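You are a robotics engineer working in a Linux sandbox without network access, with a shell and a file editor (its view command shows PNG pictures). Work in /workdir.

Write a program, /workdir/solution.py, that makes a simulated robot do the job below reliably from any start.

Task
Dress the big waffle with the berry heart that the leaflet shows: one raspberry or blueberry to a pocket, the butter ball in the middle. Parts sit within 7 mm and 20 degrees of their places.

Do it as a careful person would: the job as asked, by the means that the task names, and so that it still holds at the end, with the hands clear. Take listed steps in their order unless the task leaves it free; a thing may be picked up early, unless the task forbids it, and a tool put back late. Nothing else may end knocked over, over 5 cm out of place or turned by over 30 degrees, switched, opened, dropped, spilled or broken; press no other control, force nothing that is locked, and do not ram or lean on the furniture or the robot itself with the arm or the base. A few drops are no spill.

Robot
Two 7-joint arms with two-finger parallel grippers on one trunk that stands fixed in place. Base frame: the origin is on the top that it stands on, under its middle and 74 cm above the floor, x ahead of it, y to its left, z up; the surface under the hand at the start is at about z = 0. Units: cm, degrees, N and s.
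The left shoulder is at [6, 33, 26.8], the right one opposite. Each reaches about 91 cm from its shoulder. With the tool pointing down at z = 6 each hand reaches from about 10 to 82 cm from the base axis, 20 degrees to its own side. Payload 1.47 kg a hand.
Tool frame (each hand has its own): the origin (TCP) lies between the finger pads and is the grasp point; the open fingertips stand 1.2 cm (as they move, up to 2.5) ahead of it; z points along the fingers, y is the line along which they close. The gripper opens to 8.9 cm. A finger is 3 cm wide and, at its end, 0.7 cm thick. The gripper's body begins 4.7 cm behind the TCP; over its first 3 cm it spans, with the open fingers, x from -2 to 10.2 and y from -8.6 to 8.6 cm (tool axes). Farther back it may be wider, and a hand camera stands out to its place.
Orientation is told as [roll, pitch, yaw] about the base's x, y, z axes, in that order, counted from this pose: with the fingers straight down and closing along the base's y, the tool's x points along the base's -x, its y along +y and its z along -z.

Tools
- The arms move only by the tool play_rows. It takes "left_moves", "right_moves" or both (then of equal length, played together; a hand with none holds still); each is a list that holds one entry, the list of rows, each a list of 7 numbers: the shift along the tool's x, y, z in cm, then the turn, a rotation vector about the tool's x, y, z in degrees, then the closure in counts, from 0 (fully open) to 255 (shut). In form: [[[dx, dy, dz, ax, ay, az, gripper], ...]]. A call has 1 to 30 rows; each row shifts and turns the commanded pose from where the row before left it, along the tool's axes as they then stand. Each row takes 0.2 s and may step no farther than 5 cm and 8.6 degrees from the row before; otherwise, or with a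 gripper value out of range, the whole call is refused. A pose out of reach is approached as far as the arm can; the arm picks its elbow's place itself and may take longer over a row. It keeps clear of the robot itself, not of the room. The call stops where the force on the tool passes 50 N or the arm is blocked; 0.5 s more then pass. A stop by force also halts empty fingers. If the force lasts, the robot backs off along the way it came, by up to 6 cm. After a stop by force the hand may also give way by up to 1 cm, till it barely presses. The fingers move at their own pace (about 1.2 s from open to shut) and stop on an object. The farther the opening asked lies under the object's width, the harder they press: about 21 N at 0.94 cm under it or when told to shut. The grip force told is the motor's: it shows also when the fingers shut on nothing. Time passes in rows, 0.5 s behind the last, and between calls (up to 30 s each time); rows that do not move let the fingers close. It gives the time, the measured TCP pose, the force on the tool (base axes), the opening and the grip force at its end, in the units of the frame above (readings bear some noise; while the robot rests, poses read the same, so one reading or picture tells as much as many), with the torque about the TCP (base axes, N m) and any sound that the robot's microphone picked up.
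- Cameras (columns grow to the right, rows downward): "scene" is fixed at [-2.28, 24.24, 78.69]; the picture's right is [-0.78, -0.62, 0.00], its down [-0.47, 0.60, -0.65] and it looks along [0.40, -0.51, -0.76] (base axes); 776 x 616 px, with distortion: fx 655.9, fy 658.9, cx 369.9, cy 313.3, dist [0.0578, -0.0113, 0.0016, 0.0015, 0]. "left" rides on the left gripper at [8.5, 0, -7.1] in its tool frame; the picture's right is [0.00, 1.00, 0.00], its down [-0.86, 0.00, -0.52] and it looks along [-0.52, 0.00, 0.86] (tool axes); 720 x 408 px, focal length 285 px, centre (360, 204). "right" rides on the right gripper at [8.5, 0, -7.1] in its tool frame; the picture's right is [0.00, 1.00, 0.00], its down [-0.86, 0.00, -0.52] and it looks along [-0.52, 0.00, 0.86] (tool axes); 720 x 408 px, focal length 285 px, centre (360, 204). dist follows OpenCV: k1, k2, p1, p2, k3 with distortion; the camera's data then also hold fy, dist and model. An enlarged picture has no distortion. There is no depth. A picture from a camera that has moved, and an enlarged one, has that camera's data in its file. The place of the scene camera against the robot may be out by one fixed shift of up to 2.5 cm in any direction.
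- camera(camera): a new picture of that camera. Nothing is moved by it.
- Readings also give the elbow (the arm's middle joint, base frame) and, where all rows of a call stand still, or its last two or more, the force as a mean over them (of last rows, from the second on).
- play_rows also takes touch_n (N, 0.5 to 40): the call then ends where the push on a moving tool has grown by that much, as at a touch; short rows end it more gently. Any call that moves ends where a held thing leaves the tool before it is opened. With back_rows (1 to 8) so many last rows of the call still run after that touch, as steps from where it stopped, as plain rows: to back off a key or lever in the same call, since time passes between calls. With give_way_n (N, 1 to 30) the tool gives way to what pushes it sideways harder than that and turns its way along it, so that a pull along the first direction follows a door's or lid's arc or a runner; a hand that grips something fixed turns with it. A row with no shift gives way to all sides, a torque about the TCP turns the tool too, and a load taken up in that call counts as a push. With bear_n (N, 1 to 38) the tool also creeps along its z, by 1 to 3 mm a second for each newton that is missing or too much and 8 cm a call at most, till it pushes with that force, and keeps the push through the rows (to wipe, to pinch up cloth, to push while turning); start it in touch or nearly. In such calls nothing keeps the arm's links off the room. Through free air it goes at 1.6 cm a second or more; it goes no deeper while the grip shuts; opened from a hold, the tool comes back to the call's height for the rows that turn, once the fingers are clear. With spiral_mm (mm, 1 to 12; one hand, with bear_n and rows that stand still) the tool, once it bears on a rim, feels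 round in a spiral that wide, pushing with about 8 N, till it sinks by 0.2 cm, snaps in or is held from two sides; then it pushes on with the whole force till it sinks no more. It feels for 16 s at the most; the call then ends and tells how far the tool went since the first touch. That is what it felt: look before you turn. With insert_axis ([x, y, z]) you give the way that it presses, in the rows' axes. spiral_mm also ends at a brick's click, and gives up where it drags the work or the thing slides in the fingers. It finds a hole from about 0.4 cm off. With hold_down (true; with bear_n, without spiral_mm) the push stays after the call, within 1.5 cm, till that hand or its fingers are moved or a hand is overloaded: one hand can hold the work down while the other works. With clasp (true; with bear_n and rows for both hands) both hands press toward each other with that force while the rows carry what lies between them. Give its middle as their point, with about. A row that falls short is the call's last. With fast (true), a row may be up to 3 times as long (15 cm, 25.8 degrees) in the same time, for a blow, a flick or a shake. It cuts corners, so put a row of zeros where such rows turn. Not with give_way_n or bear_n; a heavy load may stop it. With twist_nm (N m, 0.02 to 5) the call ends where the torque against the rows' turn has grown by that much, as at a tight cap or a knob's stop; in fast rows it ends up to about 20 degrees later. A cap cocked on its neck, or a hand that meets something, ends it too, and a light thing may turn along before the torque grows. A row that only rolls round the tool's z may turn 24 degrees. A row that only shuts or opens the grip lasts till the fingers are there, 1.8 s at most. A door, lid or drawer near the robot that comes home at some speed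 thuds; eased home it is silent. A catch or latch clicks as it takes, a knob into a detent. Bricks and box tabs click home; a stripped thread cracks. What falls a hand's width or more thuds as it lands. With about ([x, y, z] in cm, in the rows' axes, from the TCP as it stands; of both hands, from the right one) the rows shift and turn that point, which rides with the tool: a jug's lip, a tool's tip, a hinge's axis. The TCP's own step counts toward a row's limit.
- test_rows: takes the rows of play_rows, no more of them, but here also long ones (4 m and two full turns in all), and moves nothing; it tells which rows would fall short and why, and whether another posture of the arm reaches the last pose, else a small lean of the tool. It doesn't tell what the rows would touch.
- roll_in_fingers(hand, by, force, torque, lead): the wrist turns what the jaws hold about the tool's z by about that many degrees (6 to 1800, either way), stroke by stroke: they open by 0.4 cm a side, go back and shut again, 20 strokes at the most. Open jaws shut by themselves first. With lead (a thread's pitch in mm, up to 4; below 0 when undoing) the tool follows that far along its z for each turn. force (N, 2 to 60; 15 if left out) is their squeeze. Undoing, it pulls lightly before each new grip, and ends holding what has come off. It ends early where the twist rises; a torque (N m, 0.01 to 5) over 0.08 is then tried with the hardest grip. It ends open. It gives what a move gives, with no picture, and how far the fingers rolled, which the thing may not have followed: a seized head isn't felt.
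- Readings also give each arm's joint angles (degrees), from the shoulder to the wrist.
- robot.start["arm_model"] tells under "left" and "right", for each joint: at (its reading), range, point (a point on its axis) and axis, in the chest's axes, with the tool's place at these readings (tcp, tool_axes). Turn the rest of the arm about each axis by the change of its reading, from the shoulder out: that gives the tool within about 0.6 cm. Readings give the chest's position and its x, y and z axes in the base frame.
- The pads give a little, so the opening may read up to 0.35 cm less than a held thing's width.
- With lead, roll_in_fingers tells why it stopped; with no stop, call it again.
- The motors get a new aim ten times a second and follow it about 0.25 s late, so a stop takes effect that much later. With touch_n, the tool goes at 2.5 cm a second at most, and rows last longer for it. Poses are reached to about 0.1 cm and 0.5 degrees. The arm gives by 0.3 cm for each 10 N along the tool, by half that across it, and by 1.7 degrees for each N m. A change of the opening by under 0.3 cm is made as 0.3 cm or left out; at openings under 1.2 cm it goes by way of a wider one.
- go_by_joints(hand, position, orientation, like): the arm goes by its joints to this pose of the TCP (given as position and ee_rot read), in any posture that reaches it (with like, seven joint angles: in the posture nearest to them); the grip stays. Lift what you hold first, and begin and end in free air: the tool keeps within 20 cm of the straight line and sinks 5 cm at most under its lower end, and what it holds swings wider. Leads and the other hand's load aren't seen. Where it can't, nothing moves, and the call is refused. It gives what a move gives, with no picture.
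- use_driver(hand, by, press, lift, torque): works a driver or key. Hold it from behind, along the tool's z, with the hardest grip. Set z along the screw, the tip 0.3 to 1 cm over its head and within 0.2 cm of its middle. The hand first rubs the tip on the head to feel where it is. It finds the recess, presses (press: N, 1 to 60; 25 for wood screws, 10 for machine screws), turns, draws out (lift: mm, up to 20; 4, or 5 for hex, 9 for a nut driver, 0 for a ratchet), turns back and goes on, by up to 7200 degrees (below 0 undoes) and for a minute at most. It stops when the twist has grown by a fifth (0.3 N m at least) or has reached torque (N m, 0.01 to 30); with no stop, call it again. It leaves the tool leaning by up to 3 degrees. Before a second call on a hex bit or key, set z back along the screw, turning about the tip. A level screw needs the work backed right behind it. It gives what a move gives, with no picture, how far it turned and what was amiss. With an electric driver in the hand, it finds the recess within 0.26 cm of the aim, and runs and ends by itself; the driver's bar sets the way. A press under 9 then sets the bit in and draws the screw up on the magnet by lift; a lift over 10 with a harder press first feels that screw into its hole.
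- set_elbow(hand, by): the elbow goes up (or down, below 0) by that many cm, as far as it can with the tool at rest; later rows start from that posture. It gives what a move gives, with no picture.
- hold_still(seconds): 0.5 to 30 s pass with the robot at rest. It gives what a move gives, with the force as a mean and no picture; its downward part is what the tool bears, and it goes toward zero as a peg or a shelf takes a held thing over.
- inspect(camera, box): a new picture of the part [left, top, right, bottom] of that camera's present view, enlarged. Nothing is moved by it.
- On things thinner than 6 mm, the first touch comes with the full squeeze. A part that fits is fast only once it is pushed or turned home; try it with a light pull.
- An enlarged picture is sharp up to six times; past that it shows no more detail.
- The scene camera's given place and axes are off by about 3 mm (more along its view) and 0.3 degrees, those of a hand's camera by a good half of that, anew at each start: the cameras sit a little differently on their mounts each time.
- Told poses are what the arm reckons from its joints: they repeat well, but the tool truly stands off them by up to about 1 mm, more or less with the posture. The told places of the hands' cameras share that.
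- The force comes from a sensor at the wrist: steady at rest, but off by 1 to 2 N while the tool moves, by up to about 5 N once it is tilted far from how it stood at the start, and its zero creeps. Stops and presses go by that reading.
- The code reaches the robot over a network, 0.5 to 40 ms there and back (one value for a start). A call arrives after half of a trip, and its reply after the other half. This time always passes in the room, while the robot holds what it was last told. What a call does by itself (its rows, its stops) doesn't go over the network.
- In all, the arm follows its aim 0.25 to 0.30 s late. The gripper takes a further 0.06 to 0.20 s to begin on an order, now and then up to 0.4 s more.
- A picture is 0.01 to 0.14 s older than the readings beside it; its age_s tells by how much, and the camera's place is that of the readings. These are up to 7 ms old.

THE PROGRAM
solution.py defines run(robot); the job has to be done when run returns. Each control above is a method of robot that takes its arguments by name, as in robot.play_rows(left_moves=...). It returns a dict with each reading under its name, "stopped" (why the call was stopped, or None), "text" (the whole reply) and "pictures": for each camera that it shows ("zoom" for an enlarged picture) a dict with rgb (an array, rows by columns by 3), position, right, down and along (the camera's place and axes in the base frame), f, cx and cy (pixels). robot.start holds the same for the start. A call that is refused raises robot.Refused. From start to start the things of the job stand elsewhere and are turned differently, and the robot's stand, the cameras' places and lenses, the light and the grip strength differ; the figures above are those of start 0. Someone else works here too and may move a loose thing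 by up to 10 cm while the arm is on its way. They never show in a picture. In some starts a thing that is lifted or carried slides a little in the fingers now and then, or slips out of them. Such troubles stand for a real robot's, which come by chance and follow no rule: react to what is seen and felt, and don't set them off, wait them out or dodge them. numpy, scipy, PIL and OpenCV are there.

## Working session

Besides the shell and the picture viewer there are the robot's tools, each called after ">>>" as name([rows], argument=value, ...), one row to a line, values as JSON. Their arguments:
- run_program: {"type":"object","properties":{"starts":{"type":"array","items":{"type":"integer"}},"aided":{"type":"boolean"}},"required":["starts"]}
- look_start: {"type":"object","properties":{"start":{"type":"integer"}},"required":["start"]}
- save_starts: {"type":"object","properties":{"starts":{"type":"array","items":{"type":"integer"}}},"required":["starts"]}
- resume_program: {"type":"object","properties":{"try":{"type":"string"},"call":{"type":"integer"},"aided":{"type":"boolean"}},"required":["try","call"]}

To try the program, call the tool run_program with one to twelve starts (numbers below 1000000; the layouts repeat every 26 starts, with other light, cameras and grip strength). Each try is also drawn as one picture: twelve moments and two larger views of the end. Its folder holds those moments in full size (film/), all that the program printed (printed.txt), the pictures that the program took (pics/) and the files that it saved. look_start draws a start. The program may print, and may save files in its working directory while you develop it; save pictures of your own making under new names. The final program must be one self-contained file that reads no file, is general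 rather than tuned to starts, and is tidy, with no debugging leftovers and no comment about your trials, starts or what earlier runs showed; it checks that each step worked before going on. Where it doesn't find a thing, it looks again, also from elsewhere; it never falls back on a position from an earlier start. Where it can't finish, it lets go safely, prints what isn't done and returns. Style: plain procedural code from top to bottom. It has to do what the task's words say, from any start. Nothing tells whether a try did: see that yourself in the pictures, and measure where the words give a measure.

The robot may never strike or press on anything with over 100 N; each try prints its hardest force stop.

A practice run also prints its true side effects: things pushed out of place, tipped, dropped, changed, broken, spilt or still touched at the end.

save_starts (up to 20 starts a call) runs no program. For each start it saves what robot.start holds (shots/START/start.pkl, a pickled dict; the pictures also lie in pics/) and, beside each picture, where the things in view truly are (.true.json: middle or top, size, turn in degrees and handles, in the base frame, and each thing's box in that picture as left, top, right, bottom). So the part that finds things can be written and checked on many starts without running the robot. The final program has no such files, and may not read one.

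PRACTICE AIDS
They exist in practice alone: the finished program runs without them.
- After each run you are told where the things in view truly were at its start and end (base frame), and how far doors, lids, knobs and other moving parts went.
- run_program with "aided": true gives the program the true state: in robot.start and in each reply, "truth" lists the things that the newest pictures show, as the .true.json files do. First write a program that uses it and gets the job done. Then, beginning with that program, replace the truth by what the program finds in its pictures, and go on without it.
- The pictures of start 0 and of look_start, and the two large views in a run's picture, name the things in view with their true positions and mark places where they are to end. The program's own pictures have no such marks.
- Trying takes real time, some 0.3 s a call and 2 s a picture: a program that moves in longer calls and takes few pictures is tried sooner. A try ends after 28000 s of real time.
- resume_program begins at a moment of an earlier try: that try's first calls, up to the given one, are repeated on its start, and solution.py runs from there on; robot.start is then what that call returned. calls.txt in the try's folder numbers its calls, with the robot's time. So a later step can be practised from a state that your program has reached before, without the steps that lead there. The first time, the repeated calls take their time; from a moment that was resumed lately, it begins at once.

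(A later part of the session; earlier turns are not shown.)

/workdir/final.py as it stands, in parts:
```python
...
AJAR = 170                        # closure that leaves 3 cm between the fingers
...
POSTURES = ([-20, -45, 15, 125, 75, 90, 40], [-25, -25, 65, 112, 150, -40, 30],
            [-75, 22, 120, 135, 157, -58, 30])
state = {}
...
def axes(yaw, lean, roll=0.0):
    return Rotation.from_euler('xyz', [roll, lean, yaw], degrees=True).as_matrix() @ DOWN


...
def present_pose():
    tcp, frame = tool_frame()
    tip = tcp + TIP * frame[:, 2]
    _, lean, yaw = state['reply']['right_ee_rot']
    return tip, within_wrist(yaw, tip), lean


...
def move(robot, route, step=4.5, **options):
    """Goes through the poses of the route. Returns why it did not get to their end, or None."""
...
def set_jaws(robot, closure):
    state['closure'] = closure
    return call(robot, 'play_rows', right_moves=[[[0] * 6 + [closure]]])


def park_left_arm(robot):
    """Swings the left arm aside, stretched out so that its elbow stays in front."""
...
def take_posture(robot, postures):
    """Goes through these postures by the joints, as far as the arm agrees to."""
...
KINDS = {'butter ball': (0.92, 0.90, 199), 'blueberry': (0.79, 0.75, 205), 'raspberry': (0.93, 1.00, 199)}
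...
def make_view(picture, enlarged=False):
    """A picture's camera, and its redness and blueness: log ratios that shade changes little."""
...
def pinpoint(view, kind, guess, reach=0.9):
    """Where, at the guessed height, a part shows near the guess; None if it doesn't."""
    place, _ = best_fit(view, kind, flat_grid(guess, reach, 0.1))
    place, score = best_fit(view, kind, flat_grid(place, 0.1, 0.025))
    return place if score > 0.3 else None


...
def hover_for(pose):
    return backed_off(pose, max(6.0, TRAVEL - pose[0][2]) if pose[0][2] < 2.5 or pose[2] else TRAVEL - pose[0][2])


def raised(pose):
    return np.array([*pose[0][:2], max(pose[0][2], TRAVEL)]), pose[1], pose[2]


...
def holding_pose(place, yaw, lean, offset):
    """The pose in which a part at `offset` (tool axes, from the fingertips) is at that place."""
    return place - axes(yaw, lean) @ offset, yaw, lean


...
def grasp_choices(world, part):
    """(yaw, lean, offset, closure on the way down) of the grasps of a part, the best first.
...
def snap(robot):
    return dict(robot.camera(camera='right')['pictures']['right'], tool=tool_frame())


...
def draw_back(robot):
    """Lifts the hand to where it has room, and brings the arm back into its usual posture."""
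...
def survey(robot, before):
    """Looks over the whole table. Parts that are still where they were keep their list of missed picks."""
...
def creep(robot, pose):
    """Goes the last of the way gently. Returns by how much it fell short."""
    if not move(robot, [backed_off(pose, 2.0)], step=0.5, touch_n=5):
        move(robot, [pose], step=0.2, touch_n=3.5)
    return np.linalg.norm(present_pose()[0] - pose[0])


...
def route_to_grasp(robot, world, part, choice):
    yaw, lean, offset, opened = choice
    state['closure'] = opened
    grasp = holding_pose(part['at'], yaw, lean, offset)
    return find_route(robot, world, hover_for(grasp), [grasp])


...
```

```bash
cd /workdir && sed -n 1,40p p2_vision.py && cat p3_plan.py
```

```text
# ---------------------------------------------------------------- seeing the parts
# radius, height of the middle when it stands, closure that just clears it
KINDS = {'butter ball': (0.92, 0.90, 199), 'blueberry': (0.79, 0.75, 205), 'raspberry': (0.93, 1.00, 199)}
# What the fingers hide of the hand camera's picture (pixels).
FINGERS = np.array([(292, 228), (428, 228), (445, 262), (480, 322), (600, 410), (120, 410), (240, 322),
                    (275, 262)], np.int32)


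def table_white(pictures):
    """The colour of the lit table, from the bright surfaces that fill most of these pictures."""
    pixels = np.concatenate([p['rgb'][:220:4, ::4].reshape(-1, 3) for p in pictures]).astype(float) + 1
    pixels = pixels[pixels.max(1) < 250]
    pixels = pixels[pixels[:, 1] >= np.median(pixels[:, 1])]
    return (np.median(pixels / pixels[:, 1:2], axis=0) * np.median(pixels[:, 1])).astype(np.float32)


def camera_on_tool(pictures):
    """The camera's place and axes in the tool's frame, as a mean over what these pictures tell."""
    told = np.mean([np.array([p['position'] - p['tool'][0], p['right'], p['down'], p['along']]) @ p['tool'][1]
                    for p in pictures], axis=0)
    return told[0], told[1:].T


def make_view(picture, enlarged=False):
    """A picture's camera, and its redness and blueness: log ratios that shade changes little."""
    (tcp, frame), (place, camera_axes) = picture['tool'], state['camera']
    rgb = cv2.GaussianBlur(picture['rgb'].astype(np.float32), (0, 0), 3.0 if enlarged else 0.9) / state['white'] + 0.025
    view = {'rgb': picture['rgb'], 'red': np.log(rgb[..., 0] / rgb[..., 1]),
            'blue': np.log(rgb[..., 2] / rgb[..., 1]), 'light': rgb[..., 1],
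            'f': picture['f'], 'centre': np.array([picture['cx'], picture['cy']]) - 0.5,
            'told': (tcp + frame @ place, frame @ camera_axes), 'free': np.ones(rgb.shape[:2], np.uint8)}
    if not enlarged:
        cv2.fillPoly(view['free'], [FINGERS], 0)
    return mount(view, state['mount'])


def mount(view, error):
    """Corrects a view for the shift and turn with which the camera sits on its mount."""


# ---------------------------------------------------------------- planning
# The heart, in the leaflet's order: kind, pockets away from the robot, pockets to the left.
HEART = [('butter ball', 0, 0),
         ('blueberry', 0, 1), ('blueberry', 0, -1), ('blueberry', 1, 1), ('blueberry', 1, -1), ('blueberry', -1, 0),
         ('raspberry', 1, 0), ('raspberry', 2, 1), ('raspberry', 2, -1), ('raspberry', 1, 2), ('raspberry', 1, -2),
         ('raspberry', 0, 2), ('raspberry', 0, -2), ('raspberry', -1, 1), ('raspberry', -1, -1), ('raspberry', -2, 0)]
TRAVEL = 7.5      # fingertip height at which a held part clears the dressed waffle
BITE = 0.22       # how far the fingertips reach past a part's middle
# Leans, with their bites, for parts that the upright hand cannot get at.
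LEANS = [(-12, BITE), (-24, BITE), (15, BITE), (30, BITE), (45, BITE), (53, 0.2), (53, 0.1), (55, 0.0)]


def pocket_place(world, pocket, kind):
    return at_height(to_table(world['waffle'], np.array(pocket) * PITCH), POCKET_FLOOR + KINDS[kind][1])


def ring(centre, radius, z, count=None):
    turn = np.linspace(0, 2 * np.pi, count or int(radius * 14), endpoint=False)
    return at_height(centre[:2] + radius * np.c_[np.cos(turn), np.sin(turn)], z)


def tray_rim():
    around = ring(np.zeros(2), 1, 0, 480)[:, :2]
    around = around / np.abs(around).max(1, keepdims=True) * TRAY_HALF
    inner = np.clip(around, TRAY_CORNER - TRAY_HALF, TRAY_HALF - TRAY_CORNER)
    return inner + (around - inner) / np.linalg.norm(around - inner, axis=1, keepdims=True) * (TRAY_CORNER - 0.15)


def leaflet_points(world):
    along, up = np.meshgrid(np.arange(-LEAFLET_HALF - 1, LEAFLET_HALF + 2, 2), np.arange(0, 30, 2))
    return at_height(to_table(world['leaflet'], np.stack([up * LEAFLET_SLOPE, along], -1)), up).reshape(-1, 3)


def obstacles(world, near, ignore=None, reach=13):
    """Balls (x, y, z, radius) that stand for what the hand must not touch around that spot."""
    waffle = world['waffle']
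    groups = [(np.array([part['at']]), KINDS[part['kind']][0]) for part in world['parts'] if part is not ignore]
    groups += [(ring(waffle, PLATE_RADIUS - 0.1, PLATE_RIM - 0.2), 0.25),
               (ring(waffle, PLATE_RADIUS - 1.0, PLATE_RIM - 0.6), 0.2), (world['clutter'], 0.3)]
    groups += [(ring(waffle, radius, WAFFLE_TOP - 0.6), 0.45) for radius in WAFFLE_RADIUS - np.arange(0.4, 9, 1.5)]
    groups += [(ring(waffle, WAFFLE_RADIUS - 0.4, WAFFLE_TOP - 1.5), 0.45)]
    if world['tray'] is not None:
        groups.append((at_height(to_table(world['tray'], tray_rim()), TRAY_RIM - 0.2), 0.24))
    balls = np.vstack([np.c_[points, np.full(len(points), radius)] for points, radius in groups])
    balls = balls[np.linalg.norm(balls[:, :2] - near[:2], axis=1) < reach]
    leaflet = leaflet_points(world)
    return np.vstack([balls, np.c_[leaflet, np.full(len(leaflet), 1.5)]])


def clearance(pose, balls, gap=2.5):
    """The room between the hand, its fingers that far apart, and the nearest of these balls."""
    tip, yaw, lean = pose
    x, y, z = ((balls[:, :3] - tip) @ axes(yaw, lean)).T
    y, back = np.abs(y), -z
    # x from, x to, y from, y to, rounding, behind the tips from, to
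    pieces = np.array([(-1.5, 1.5, 0.7, gap / 2 + 0.75, 0, 0, 2.1), (-1.5, 1.5, 0.7, gap / 2 + 1.8, 0, 2.1, 4.6),
                       (-2, 2, 0, 5.8, 0, 4.6, 10.2), (0, 10.3, 0, 2, 0, 7.2, 11.5), (0, 0, 0, 1.5, 4.2, 10.2, 21),
                       (0, 0, 0, 0, 8, 21, 24), (0, 0, 0, 0, 11.5, 24, 31)]).T[..., None]
    across = np.hypot(x - np.clip(x, pieces[0], pieces[1]), y - np.clip(y, pieces[2], pieces[3])) - pieces[4]
    distance = np.hypot(np.maximum(across, 0), back - np.clip(back, pieces[5], pieces[6]))
    return (distance.min(0) - balls[:, 3]).min()


def strain(pose):
    """A rough measure of how far a pose lies outside what the arm can take; 0 inside."""
    tip, yaw, lean = pose
    frame = axes(yaw, lean)
    wrist = polar(tip - 27.2 * frame[:, 2])[0] + 7.6 * frame[2, 2] ** 2
    corners = [(x, y, 0) for x in (-1.5, 1.5) for y in (-1.9, 1.9)]
    hand = tip + np.array([*corners, (0, 5, -6), (0, -5, -6), (10, 0, -9), (0, 0, -20)]) @ frame.T
    to_base = np.linalg.norm(hand[:, :2] - BASE, axis=1) - [7.6, 7.6, 7.6, 7.6, 9, 9, 9, 16]
    to_post = np.linalg.norm(hand[:, :2], axis=1) - [5, 5, 5, 5, 7, 7, 7, 9]
    roll = abs(yaw - polar(tip)[1] - 32)
    return sum(max(0, over) for over in (wrist - 61, 21 - wrist, -6 * to_base.min(), -to_post.min(), (roll - 150) / 8))


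def awkward_by_plate(pose):
    """How far the hand, and its camera's line of sight, reach into the plate that juts from the trunk's post."""
    tip, yaw, lean = pose
    points = [(4.3, 0, -8), (0, 0, 0), (0, 5, -6), (0, -5, -6), (10, 0, -9)]
    x, y, _ = (tip + np.array(points) @ axes(yaw, lean).T).T
    sight, *hand = np.clip(4.7 - np.hypot(x - np.clip(x, 0, 4.8), y), 0, None)
    return sight + 0.5 * max(hand)


def backed_off(pose, distance):
    tip, yaw, lean = pose
    return tip - distance * axes(yaw, lean)[:, 2], yaw, lean


def hover_for(pose):
    return backed_off(pose, max(6.0, TRAVEL - pose[0][2]) if pose[0][2] < 2.5 or pose[2] else TRAVEL - pose[0][2])


def raised(pose):
    return np.array([*pose[0][:2], max(pose[0][2], TRAVEL)]), pose[1], pose[2]


def drawn_in(pose):
    """The pose moved to where the hand has room to turn."""
    radius, angle = polar(pose[0])
    radius, angle = np.clip(radius, 24, 30 if pose[2] else 34), np.radians(np.clip(angle, -20, 55))
    tip = at_height(BASE + radius * np.array([np.cos(angle), np.sin(angle)]), max(pose[0][2], TRAVEL + 1))
    return tip, pose[1], pose[2]


def find_route(robot, world, goal, then=()):
    """A way to the goal that the arm can go, clear of the leaflet, and from there on through `then`."""
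    start = present_pose()
    balls = np.c_[leaflet_points(world), np.full(len(leaflet_points(world)), 1.0)]
    level = [(drawn_in(pose)[0], pose[1], 0.0) for pose in (start, goal)]
    least = min(0, clearance(start, balls), clearance(goal, balls)) - 0.3
    for middle in ([], [drawn_in(start), *level, drawn_in(goal)]):
        route = [raised(start), *middle, raised(goal), goal]
        poses = [pose for a, b in zip(route, route[1:]) for pose in between(a, b, 3, 15)]
        if all(clearance(pose, balls) > least for pose in poses) and in_reach(robot, [*route, *then]):
            return route
    return None


def holding_pose(place, yaw, lean, offset):
    """The pose in which a part at `offset` (tool axes, from the fingertips) is at that place."""
    return place - axes(yaw, lean) @ offset, yaw, lean


def crowding(room):
    return np.clip(np.array([0.7, 0.2, 0.03]) - room, 0, None) @ [2.5, 12, 30]


def grasps(kind):
    """Leans, each with the part's place on the pads: off their middle as far as their lower corners need."""
    result = [(0, np.array([along, 0, -BITE])) for along in (0, 0.6, -0.6, 1.0, -1.0)]
    for lean, bite in LEANS:
        drop = KINDS[kind][1] - 0.12 - bite * np.cos(np.radians(lean))
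        along = max(0, 1.5 - drop / abs(np.sin(np.radians(lean))))
        result.append((lean, np.array([-np.sign(lean) * along, 0, -bite])))
    return result


def grasp_choices(world, part):
    """(yaw, lean, offset, closure on the way down) of the grasps of a part, the best first.

    Headings near those at which the part was missed before come later."""
    balls = obstacles(world, part['at'], part, 26)
    narrow = KINDS[part['kind']][2] - 16
    radius, first = polar(part['at'])
    if radius > 16 and world['tray'] is not None:
        first = world['tray'][2]
    choices = []
    for yaw in within_wrist(first + np.arange(0, 360, 15), part['at']):
        for lean, offset in grasps(part['kind']):
            along, bite = offset[0], -offset[2]
            if 'pocket' in part:
                offset[2] = min(-0.02, WAFFLE_TOP + 0.04 - part['at'][2])
            pose = holding_pose(part['at'], yaw, lean, offset)
            room, wide_room = (min(clearance(pose, balls, gap), clearance(backed_off(pose, 3), balls, gap))
                               for gap in (gap_at(narrow), gap_at(AJAR)))
            cost = crowding(room) + 0.8 * (strain(pose) + along ** 2) + awkward_by_plate(pose) + abs(yaw + 30) / 250
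            cost += sum(1.5 * max(0, np.cos(np.radians(yaw - missed))) ** 2 for missed in part['misses'])
            cost += (2.0 + abs(lean) / 40 + 8 * (BITE - bite)) if lean else 0
            if room > -0.25 and not (lean and 'pocket' in part):
                choices.append((cost, yaw, lean, offset, AJAR if wide_room > 0.45 else narrow))
    return [choice[1:] for choice in sorted(choices, key=lambda choice: choice[0])]


def free_spots(world):
    """Places on the bare table or tray, on the parts' side of the waffle, the roomiest first."""
    spots = MAP[::6, ::6].reshape(-1, 2)
    radius = np.linalg.norm(spots - BASE, axis=1)
    spots = spots[(radius > 20) & (radius < 44) & (spots[:, 0] > 13) & (spots[:, 1] > world['waffle'][1])]
    balls = obstacles(world, BASE, reach=60)
    room = (cdist(spots, balls[:, :2]) - balls[:, 3]).min(1)
    awkward = np.abs(np.linalg.norm(spots - BASE, axis=1) - 29) / 10 + np.clip(spots[:, 0] - 34, 0, None) / 5
    return spots[np.argsort(awkward - np.minimum(room, 4.5))]
```

```bash
cd /workdir && cat > grip5.py <<'EOF'

REPEAT = 10
def run(robot):
    state.update(reply=robot.start, closure=AJAR, mount=np.zeros(6))
    out = open('log.txt', 'w')
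    park_left_arm(robot); take_posture(robot, POSTURES)
    world = survey(robot, None)
    rng = np.random.default_rng(1)
    for n, part in enumerate(sorted(world['parts'], key=lambda p: p['kind'])):
        k = part['kind']
        for choice in [c for c in grasp_choices(world, part) if c[1] == 0][:4]:
            route = route_to_grasp(robot, world, part, choice)
            if route: break
        else: continue
        yaw, lean, off, opened = choice
        if move(robot, route): draw_back(robot); continue
        place = pinpoint(make_view(snap(robot)), k, part['at'])
        if place is None: continue
        pose = holding_pose(place, yaw, 0, off)
        if creep(robot, pose) > 0.3:
            move(robot, [hover_for(pose)]); continue
        c = KINDS[k][2]
        for i in range(REPEAT * (2 if k == 'blueberry' else 1)):
            if i and i % 2 == 0: move(robot, [(pose[0] + axes(yaw, 0) @ [rng.uniform(-.15, .15), (-1) ** i * rng.uniform(0, .1), 0], yaw + (i % 4) * 7 - 7 * (i % 3), 0)], step=1)
            got = False
            for d in range(2 if k == 'blueberry' else 3, 10):
                t = state['reply']['clock']
                r = set_jaws(robot, c + d)
                print(k[:4], n, i, c + d, '%.2f %.1f %.1f' % (r['right_opening'], r['right_grip_force'], r['clock'] - t), file=out, flush=True)
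                got = r['right_grip_force'] > 0.55
                set_jaws(robot, c - 10)
                if got: break
            if not got: break
        set_jaws(robot, opened)
        move(robot, [hover_for(pose)])
    move(robot, [raised(present_pose())])
EOF
cat final.py grip5.py > solution.py && python3 -m py_compile solution.py
```

```text
(no output)
```

>>> run_program(starts=[358,385,364,369])

```text
start 358: the program ran to its end; ended at 1257 s after 1194 calls; force stops 0; side effects: heart raspberry broken; picture: runs/089_start358/film.png
truly, at the start (base frame, cm): raspberry middle [41.5, -9.2, 1.4], turned -71.0 degrees; raspberry middle [34.7, -24.6, 1.0], turned 164.0 degrees; raspberry middle [51.3, -22.1, 1.0], turned -43.0 degrees; blueberry middle [21.9, -20.8, 0.8], turned 25.0 degrees; raspberry middle [27.6, -9.2, 1.4], turned 97.0 degrees; blueberry middle [36.7, -8.5, 1.2], turned -8.0 degrees; raspberry middle [30.6, -26.4, 1.0], turned -178.0 degrees; raspberry middle [51.6, -26.6, 1.0], turned 3.0 degrees; blueberry middle [48.6, -10.4, 1.2], turned -15.0 degrees; butter ball middle [49.6, -6.6, 1.3], turned -24.0 degrees; blueberry middle [14.0, -13.8, 0.8], turned 25.0 degrees; raspberry middle [18.4, -14.1, 1.0], turned 177.0 degrees; raspberry middle [34.9, -16.3, 1.4], turned -12.0 degrees; blueberry middle [38.6, -22.1, 0.8], turned 11.0 degrees; raspberry middle [26.1, -13.0, 1.4], turned -172.0 degrees; raspberry middle [44.4, -14.7, 1.4], turned 152.0 degrees
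truly, at the end (base frame, cm): raspberry middle [41.6, -9.1, 1.4], turned -69.0 degrees; raspberry middle [34.7, -24.6, 1.0], turned 164.0 degrees; raspberry middle [51.2, -22.2, 1.0], turned -43.0 degrees; blueberry middle [21.7, -20.8, 0.8], turned 29.0 degrees; raspberry middle [27.7, -9.3, 1.4], turned 97.0 degrees; blueberry middle [36.8, -8.5, 1.2], turned -7.0 degrees; raspberry middle [30.6, -26.4, 1.0], turned -176.0 degrees; raspberry middle [51.5, -26.6, 1.0], turned 3.0 degrees; blueberry middle [48.6, -10.4, 1.2], turned -16.0 degrees; butter ball middle [49.7, -6.7, 1.3], turned -25.0 degrees; blueberry middle [13.2, -23.0, 0.8], turned 23.0 degrees; raspberry middle [18.5, -14.1, 1.0], turned 178.0 degrees; raspberry middle [34.9, -16.3, 1.4], turned -11.0 degrees; blueberry middle [38.5, -21.9, 0.8], turned 13.0 degrees; raspberry middle [26.2, -13.1, 1.4], turned -172.0 degrees; raspberry middle [44.5, -14.6, 1.4], turned 151.0 degrees

start 385: the program ran to its end; ended at 1227 s after 1150 calls; force stops 0; side effects: none; picture: runs/089_start385/film.png
truly, at the start (base frame, cm): raspberry middle [34.0, -11.5, 1.4], turned -32.0 degrees; raspberry middle [7.2, -21.3, 1.0], turned -70.0 degrees; raspberry middle [51.4, -17.1, 1.4], turned 125.0 degrees; blueberry middle [51.2, -35.6, 0.8], turned 43.0 degrees; raspberry middle [36.5, -25.2, 1.0], turned 20.0 degrees; blueberry middle [46.8, -6.6, 1.2], turned 13.0 degrees; raspberry middle [21.0, -13.1, 1.0], turned -155.0 degrees; raspberry middle [15.5, -12.3, 1.0], turned -71.0 degrees; blueberry middle [15.2, -5.7, 0.8], turned 1.0 degrees; butter ball middle [41.4, -16.3, 1.3], turned -96.0 degrees; blueberry middle [45.7, -14.2, 1.2], turned -46.0 degrees; raspberry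 middle [51.5, -25.4, 1.0], turned -120.0 degrees; raspberry middle [12.5, -20.5, 1.0], turned 106.0 degrees; blueberry middle [27.2, -24.2, 0.8], turned -105.0 degrees; raspberry middle [18.0, -36.7, 1.0], turned 60.0 degrees; raspberry middle [19.8, -28.5, 1.0], turned -99.0 degrees
truly, at the end (base frame, cm): raspberry middle [33.9, -11.4, 1.4], turned -31.0 degrees; raspberry middle [7.2, -21.3, 1.0], turned -70.0 degrees; raspberry middle [51.2, -17.1, 1.4], turned 123.0 degrees; blueberry middle [51.2, -35.4, 0.8], turned 43.0 degrees; raspberry middle [36.5, -25.2, 1.0], turned 21.0 degrees; blueberry middle [46.6, -6.8, 1.2], turned 10.0 degrees; raspberry middle [20.8, -13.1, 1.0], turned -157.0 degrees; raspberry middle [15.5, -12.2, 1.0], turned -66.0 degrees; blueberry middle [15.2, -5.7, 0.8], turned -1.0 degrees; butter ball middle [41.4, -16.2, 1.3], turned -96.0 degrees; blueberry middle [45.8, -14.1, 1.2], turned -43.0 degrees; raspberry middle [51.3, -25.4, 1.0], turned -122.0 degrees; raspberry middle [12.4, -20.2, 1.0], turned 105.0 degrees; blueberry middle [27.2, -24.2, 0.8], turned -102.0 degrees; raspberry middle [18.0, -36.7, 1.0], turned 60.0 degrees; raspberry middle [19.8, -28.5, 1.0], turned -99.0 degrees

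start 364: the program ran to its end; ended at 1300 s after 1229 calls; force stops 0; side effects: heart raspberry broken; picture: runs/089_start364/film.png
truly, at the start (base frame, cm): raspberry middle [30.7, -9.3, 1.4], turned -169.0 degrees; raspberry middle [36.4, -7.5, 1.4], turned 130.0 degrees; raspberry middle [43.9, -12.8, 1.4], turned -148.0 degrees; blueberry middle [47.8, -25.8, 0.8], turned 51.0 degrees; blueberry middle [11.4, -0.7, 0.8], turned 92.0 degrees; raspberry middle [37.4, -25.5, 1.0], turned 162.0 degrees; raspberry middle [50.5, -31.7, 1.0], turned 103.0 degrees; blueberry middle [30.1, -15.8, 1.2], turned 19.0 degrees; butter ball middle [50.1, -8.4, 1.3], turned 136.0 degrees; blueberry middle [41.4, -25.2, 0.8], turned 12.0 degrees; raspberry middle [26.2, -17.5, 1.4], turned 85.0 degrees; raspberry middle [16.9, -9.0, 1.0], turned 85.0 degrees; blueberry middle [40.3, -12.3, 1.2], turned -44.0 degrees; raspberry middle [30.2, -24.3, 1.0], turned 12.0 degrees; raspberry middle [50.5, -12.8, 1.4], turned -162.0 degrees; plunger middle [51.5, -59.8, 8.9], turned 0.0 degrees
truly, at the end (base frame, cm): raspberry middle [30.7, -9.2, 1.4], turned -172.0 degrees; raspberry middle [36.6, -7.4, 1.4], turned 129.0 degrees; raspberry middle [43.9, -12.8, 1.4], turned -146.0 degrees; blueberry middle [47.9, -25.8, 0.8], turned 51.0 degrees; blueberry middle [11.4, -0.7, 0.8], turned 90.0 degrees; raspberry middle [37.4, -25.5, 1.0], turned 163.0 degrees; raspberry middle [50.6, -31.6, 1.0], turned 103.0 degrees; blueberry middle [30.1, -15.7, 1.2], turned 20.0 degrees; butter ball middle [50.2, -8.3, 1.3], turned 131.0 degrees; blueberry middle [41.4, -25.0, 0.8], turned 9.0 degrees; raspberry middle [26.0, -17.3, 1.4], turned 85.0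 degrees; raspberry middle [17.0, -8.9, 1.0], turned 83.0 degrees; blueberry middle [40.3, -12.3, 1.2], turned -43.0 degrees; raspberry middle [30.2, -24.3, 1.0], turned 11.0 degrees; raspberry middle [50.5, -12.8, 1.4], turned -162.0 degrees; berry heart leaflet middle [64.5, -28.0, 13.3], turned -90.0 degrees

start 369: the program ran to its end; ended at 1285 s after 1183 calls; force stops 0; side effects: none; picture: runs/089_start369/film.png
truly, at the start (base frame, cm): raspberry middle [36.8, -26.0, 1.0], turned -150.0 degrees; raspberry middle [18.1, -28.4, 1.0], turned 24.0 degrees; raspberry middle [21.3, -10.3, 1.0], turned 65.0 degrees; blueberry middle [27.1, -23.1, 0.8], turned 114.0 degrees; raspberry middle [41.2, -8.7, 1.4], turned 14.0 degrees; blueberry middle [51.9, -23.7, 0.8], turned -162.0 degrees; raspberry middle [45.5, -9.2, 1.4], turned -107.0 degrees; raspberry middle [17.9, -17.5, 1.0], turned -31.0 degrees; blueberry middle [47.5, -25.6, 0.8], turned 166.0 degrees; butter ball middle [39.6, -21.5, 0.9], turned 17.0 degrees; blueberry middle [12.4, -17.5, 0.8], turned -79.0 degrees; raspberry middle [33.5, -21.7, 1.0], turned -33.0 degrees; raspberry middle [50.7, -16.3, 1.4], turned -7.0 degrees; blueberry middle [46.2, -15.1, 1.2], turned 95.0 degrees; raspberry middle [8.0, -15.9, 1.0], turned -97.0 degrees; raspberry middle [29.3, -7.2, 1.4], turned -115.0 degrees
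truly, at the end (base frame, cm): raspberry middle [36.8, -26.0, 1.0], turned -151.0 degrees; raspberry middle [18.1, -28.4, 1.0], turned 24.0 degrees; raspberry middle [21.2, -10.4, 1.0], turned 61.0 degrees; blueberry middle [27.0, -23.0, 0.8], turned 112.0 degrees; raspberry middle [41.2, -8.6, 1.4], turned 14.0 degrees; blueberry middle [51.8, -23.5, 0.8], turned -162.0 degrees; raspberry middle [45.5, -9.1, 1.4], turned -110.0 degrees; raspberry middle [18.0, -17.4, 1.0], turned -32.0 degrees; blueberry middle [47.5, -25.6, 0.8], turned 164.0 degrees; butter ball middle [39.8, -21.7, 0.9], turned 17.0 degrees; blueberry middle [12.5, -17.5, 0.8], turned -74.0 degrees; raspberry middle [33.6, -21.8, 1.0], turned -32.0 degrees; raspberry middle [50.6, -16.3, 1.4], turned -8.0 degrees; blueberry middle [46.2, -15.0, 1.2], turned 94.0 degrees; raspberry middle [8.1, -15.8, 1.0], turned -98.0 degrees; raspberry middle [29.3, -7.3, 1.4], turned -115.0 degrees
```

```bash
cd /workdir && cp bak2/final_v3.py solution.py && cat > gstat3.py <<'EOF'
import glob,sys,collections,numpy as np
G=collections.defaultdict(list)
for f in sorted(glob.glob('runs/%s*/log.txt'%sys.argv[1])):
    L=[l.split() for l in open(f)]
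    for j,w in enumerate(L):
        G[w[0],int(w[3])].append((float(w[4]),float(w[5]),float(w[6])))
    ends={}
    for j,w in enumerate(L): ends[w[1]]=j
    for n,j in ends.items():
        if float(L[j][5])<0.55:
            print(f,'dead'); 
            for w in L[max(0,j-12):j+1]: print('   ',' '.join(w))
for key in sorted(G):
    A=np.array(G[key]); F=A[:,1]
    print(key,'n',len(A),'asked %.3f'%(8.88*(1-key[1]/255)),'open',np.percentile(A[:,0],[0,10,50,90,100]).round(2),'>0.55:',(F>.55).sum(),'F',np.percentile(F,[10,50,90,100]).round(1),'t',np.percentile(A[:,2],[0,50,90,100]).round(1))
EOF
python3 gstat3.py 089
```

```text
runs/089_start358/log.txt dead
    blue 3 18 209 1.63 0.1 1.0
    blue 3 18 210 1.57 1.1 1.1
    blue 3 19 207 1.66 0.0 0.7
    blue 3 19 208 1.66 0.1 1.0
    blue 3 19 209 1.60 0.9 0.9
    blue 4 0 207 1.66 0.1 1.1
    blue 4 0 208 1.60 0.1 0.9
    blue 4 0 209 1.60 0.1 0.9
    blue 4 0 210 1.60 0.1 1.0
    blue 4 0 211 1.47 0.1 0.9
    blue 4 0 212 1.47 0.1 0.9
    blue 4 0 213 1.47 0.0 1.0
    blue 4 0 214 1.41 0.1 1.0
runs/089_start364/log.txt dead
    rasp 12 1 203 1.84 1.0 0.9
    rasp 12 2 202 1.84 0.3 1.2
    rasp 12 2 203 1.87 0.6 0.9
    rasp 12 3 202 1.87 0.0 0.9
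    rasp 12 3 203 1.84 0.4 0.9
    rasp 12 3 204 2.01 0.8 1.6
    rasp 12 4 202 1.80 0.1 1.0
    rasp 12 4 203 1.80 0.1 1.2
    rasp 12 4 204 1.80 0.2 1.0
    rasp 12 4 205 1.73 0.1 0.9
    rasp 12 4 206 1.73 0.1 0.9
    rasp 12 4 207 1.73 0.0 0.9
    rasp 12 4 208 1.60 0.0 0.9
('blue', 207) n 381 asked 1.672 open [1.63 1.63 1.67 1.72 1.73] >0.55: 93 F [0.  0.2 0.8 1.4] t [0.7 1.  1.3 1.4]
('blue', 208) n 288 asked 1.637 open [1.6  1.63 1.64 1.67 1.68] >0.55: 109 F [0.  0.4 1.  1.7] t [0.7 1.  1.  1.3]
('blue', 209) n 179 asked 1.602 open [1.6  1.6  1.63 1.64 1.68] >0.55: 120 F [0.1 0.8 1.2 1.9] t [0.9 1.  1.  1.4]
('blue', 210) n 59 asked 1.567 open [1.55 1.55 1.6  1.63 1.64] >0.55: 47 F [0.3 1.  1.4 2.2] t [0.9 1.  1.1 1.4]
('blue', 211) n 12 asked 1.532 open [1.47 1.55 1.58 1.6  1.6 ] >0.55: 11 F [0.6 1.1 1.5 1.8] t [0.9 1.  1.  1.2]
('blue', 212) n 1 asked 1.497 open [1.47 1.47 1.47 1.47 1.47] >0.55: 0 F [0.1 0.1 0.1 0.1] t [0.9 0.9 0.9 0.9]
('blue', 213) n 1 asked 1.463 open [1.47 1.47 1.47 1.47 1.47] >0.55: 0 F [0. 0. 0. 0.] t [1. 1. 1. 1.]
('blue', 214) n 1 asked 1.428 open [1.41 1.41 1.41 1.41 1.41] >0.55: 0 F [0.1 0.1 0.1 0.1] t [1. 1. 1. 1.]
('butt', 202) n 40 asked 1.846 open [1.81 1.82 1.87 1.89 1.89] >0.55: 8 F [0.  0.1 0.9 1.4] t [0.9 1.  1.  1.1]
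('butt', 203) n 32 asked 1.811 open [1.79 1.8  1.84 1.88 1.89] >0.55: 10 F [0.  0.2 1.  1.7] t [0.9 0.9 1.  1.2]
('butt', 204) n 22 asked 1.776 open [1.79 1.79 1.81 1.84 1.85] >0.55: 12 F [0.1 0.8 1.4 1.8] t [0.9 1.  1.  1.4]
('butt', 205) n 10 asked 1.741 open [1.76 1.76 1.79 1.8  1.81] >0.55: 9 F [1.  1.2 2.2 2.3] t [0.9 1.  1.2 1.2]
('butt', 206) n 1 asked 1.706 open [1.76 1.76 1.76 1.76 1.76] >0.55: 1 F [1.4 1.4 1.4 1.4] t [1.1 1.1 1.1 1.1]
('rasp', 202) n 345 asked 1.846 open [1.79 1.82 1.85 1.89 1.89] >0.55: 83 F [0.  0.2 0.8 1.2] t [0.7 1.  1.1 1.4]
('rasp', 203) n 262 asked 1.811 open [1.79 1.8  1.84 1.87 1.89] >0.55: 87 F [0.  0.3 0.9 1.6] t [0.9 1.  1.  1.4]
('rasp', 204) n 175 asked 1.776 open [1.76 1.76 1.81 1.84 2.01] >0.55: 87 F [0.1 0.5 1.2 1.8] t [0.9 1.  1.2 1.6]
('rasp', 205) n 88 asked 1.741 open [1.57 1.76 1.77 1.81 1.81] >0.55: 63 F [ 0.3  0.8  1.4 17.8] t [0.9 0.9 1.1 1.3]
('rasp', 206) n 25 asked 1.706 open [1.72 1.72 1.76 1.77 1.77] >0.55: 22 F [0.5 1.1 1.5 1.6] t [0.9 1.  1.  1.2]
('rasp', 207) n 3 asked 1.672 open [1.72 1.72 1.73 1.73 1.73] >0.55: 2 F [0.3 1.4 2.1 2.3] t [0.9 1.  1.  1. ]
('rasp', 208) n 1 asked 1.637 open [1.6 1.6 1.6 1.6 1.6] >0.55: 0 F [0. 0. 0. 0.] t [0.9 0.9 0.9 0.9]
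```

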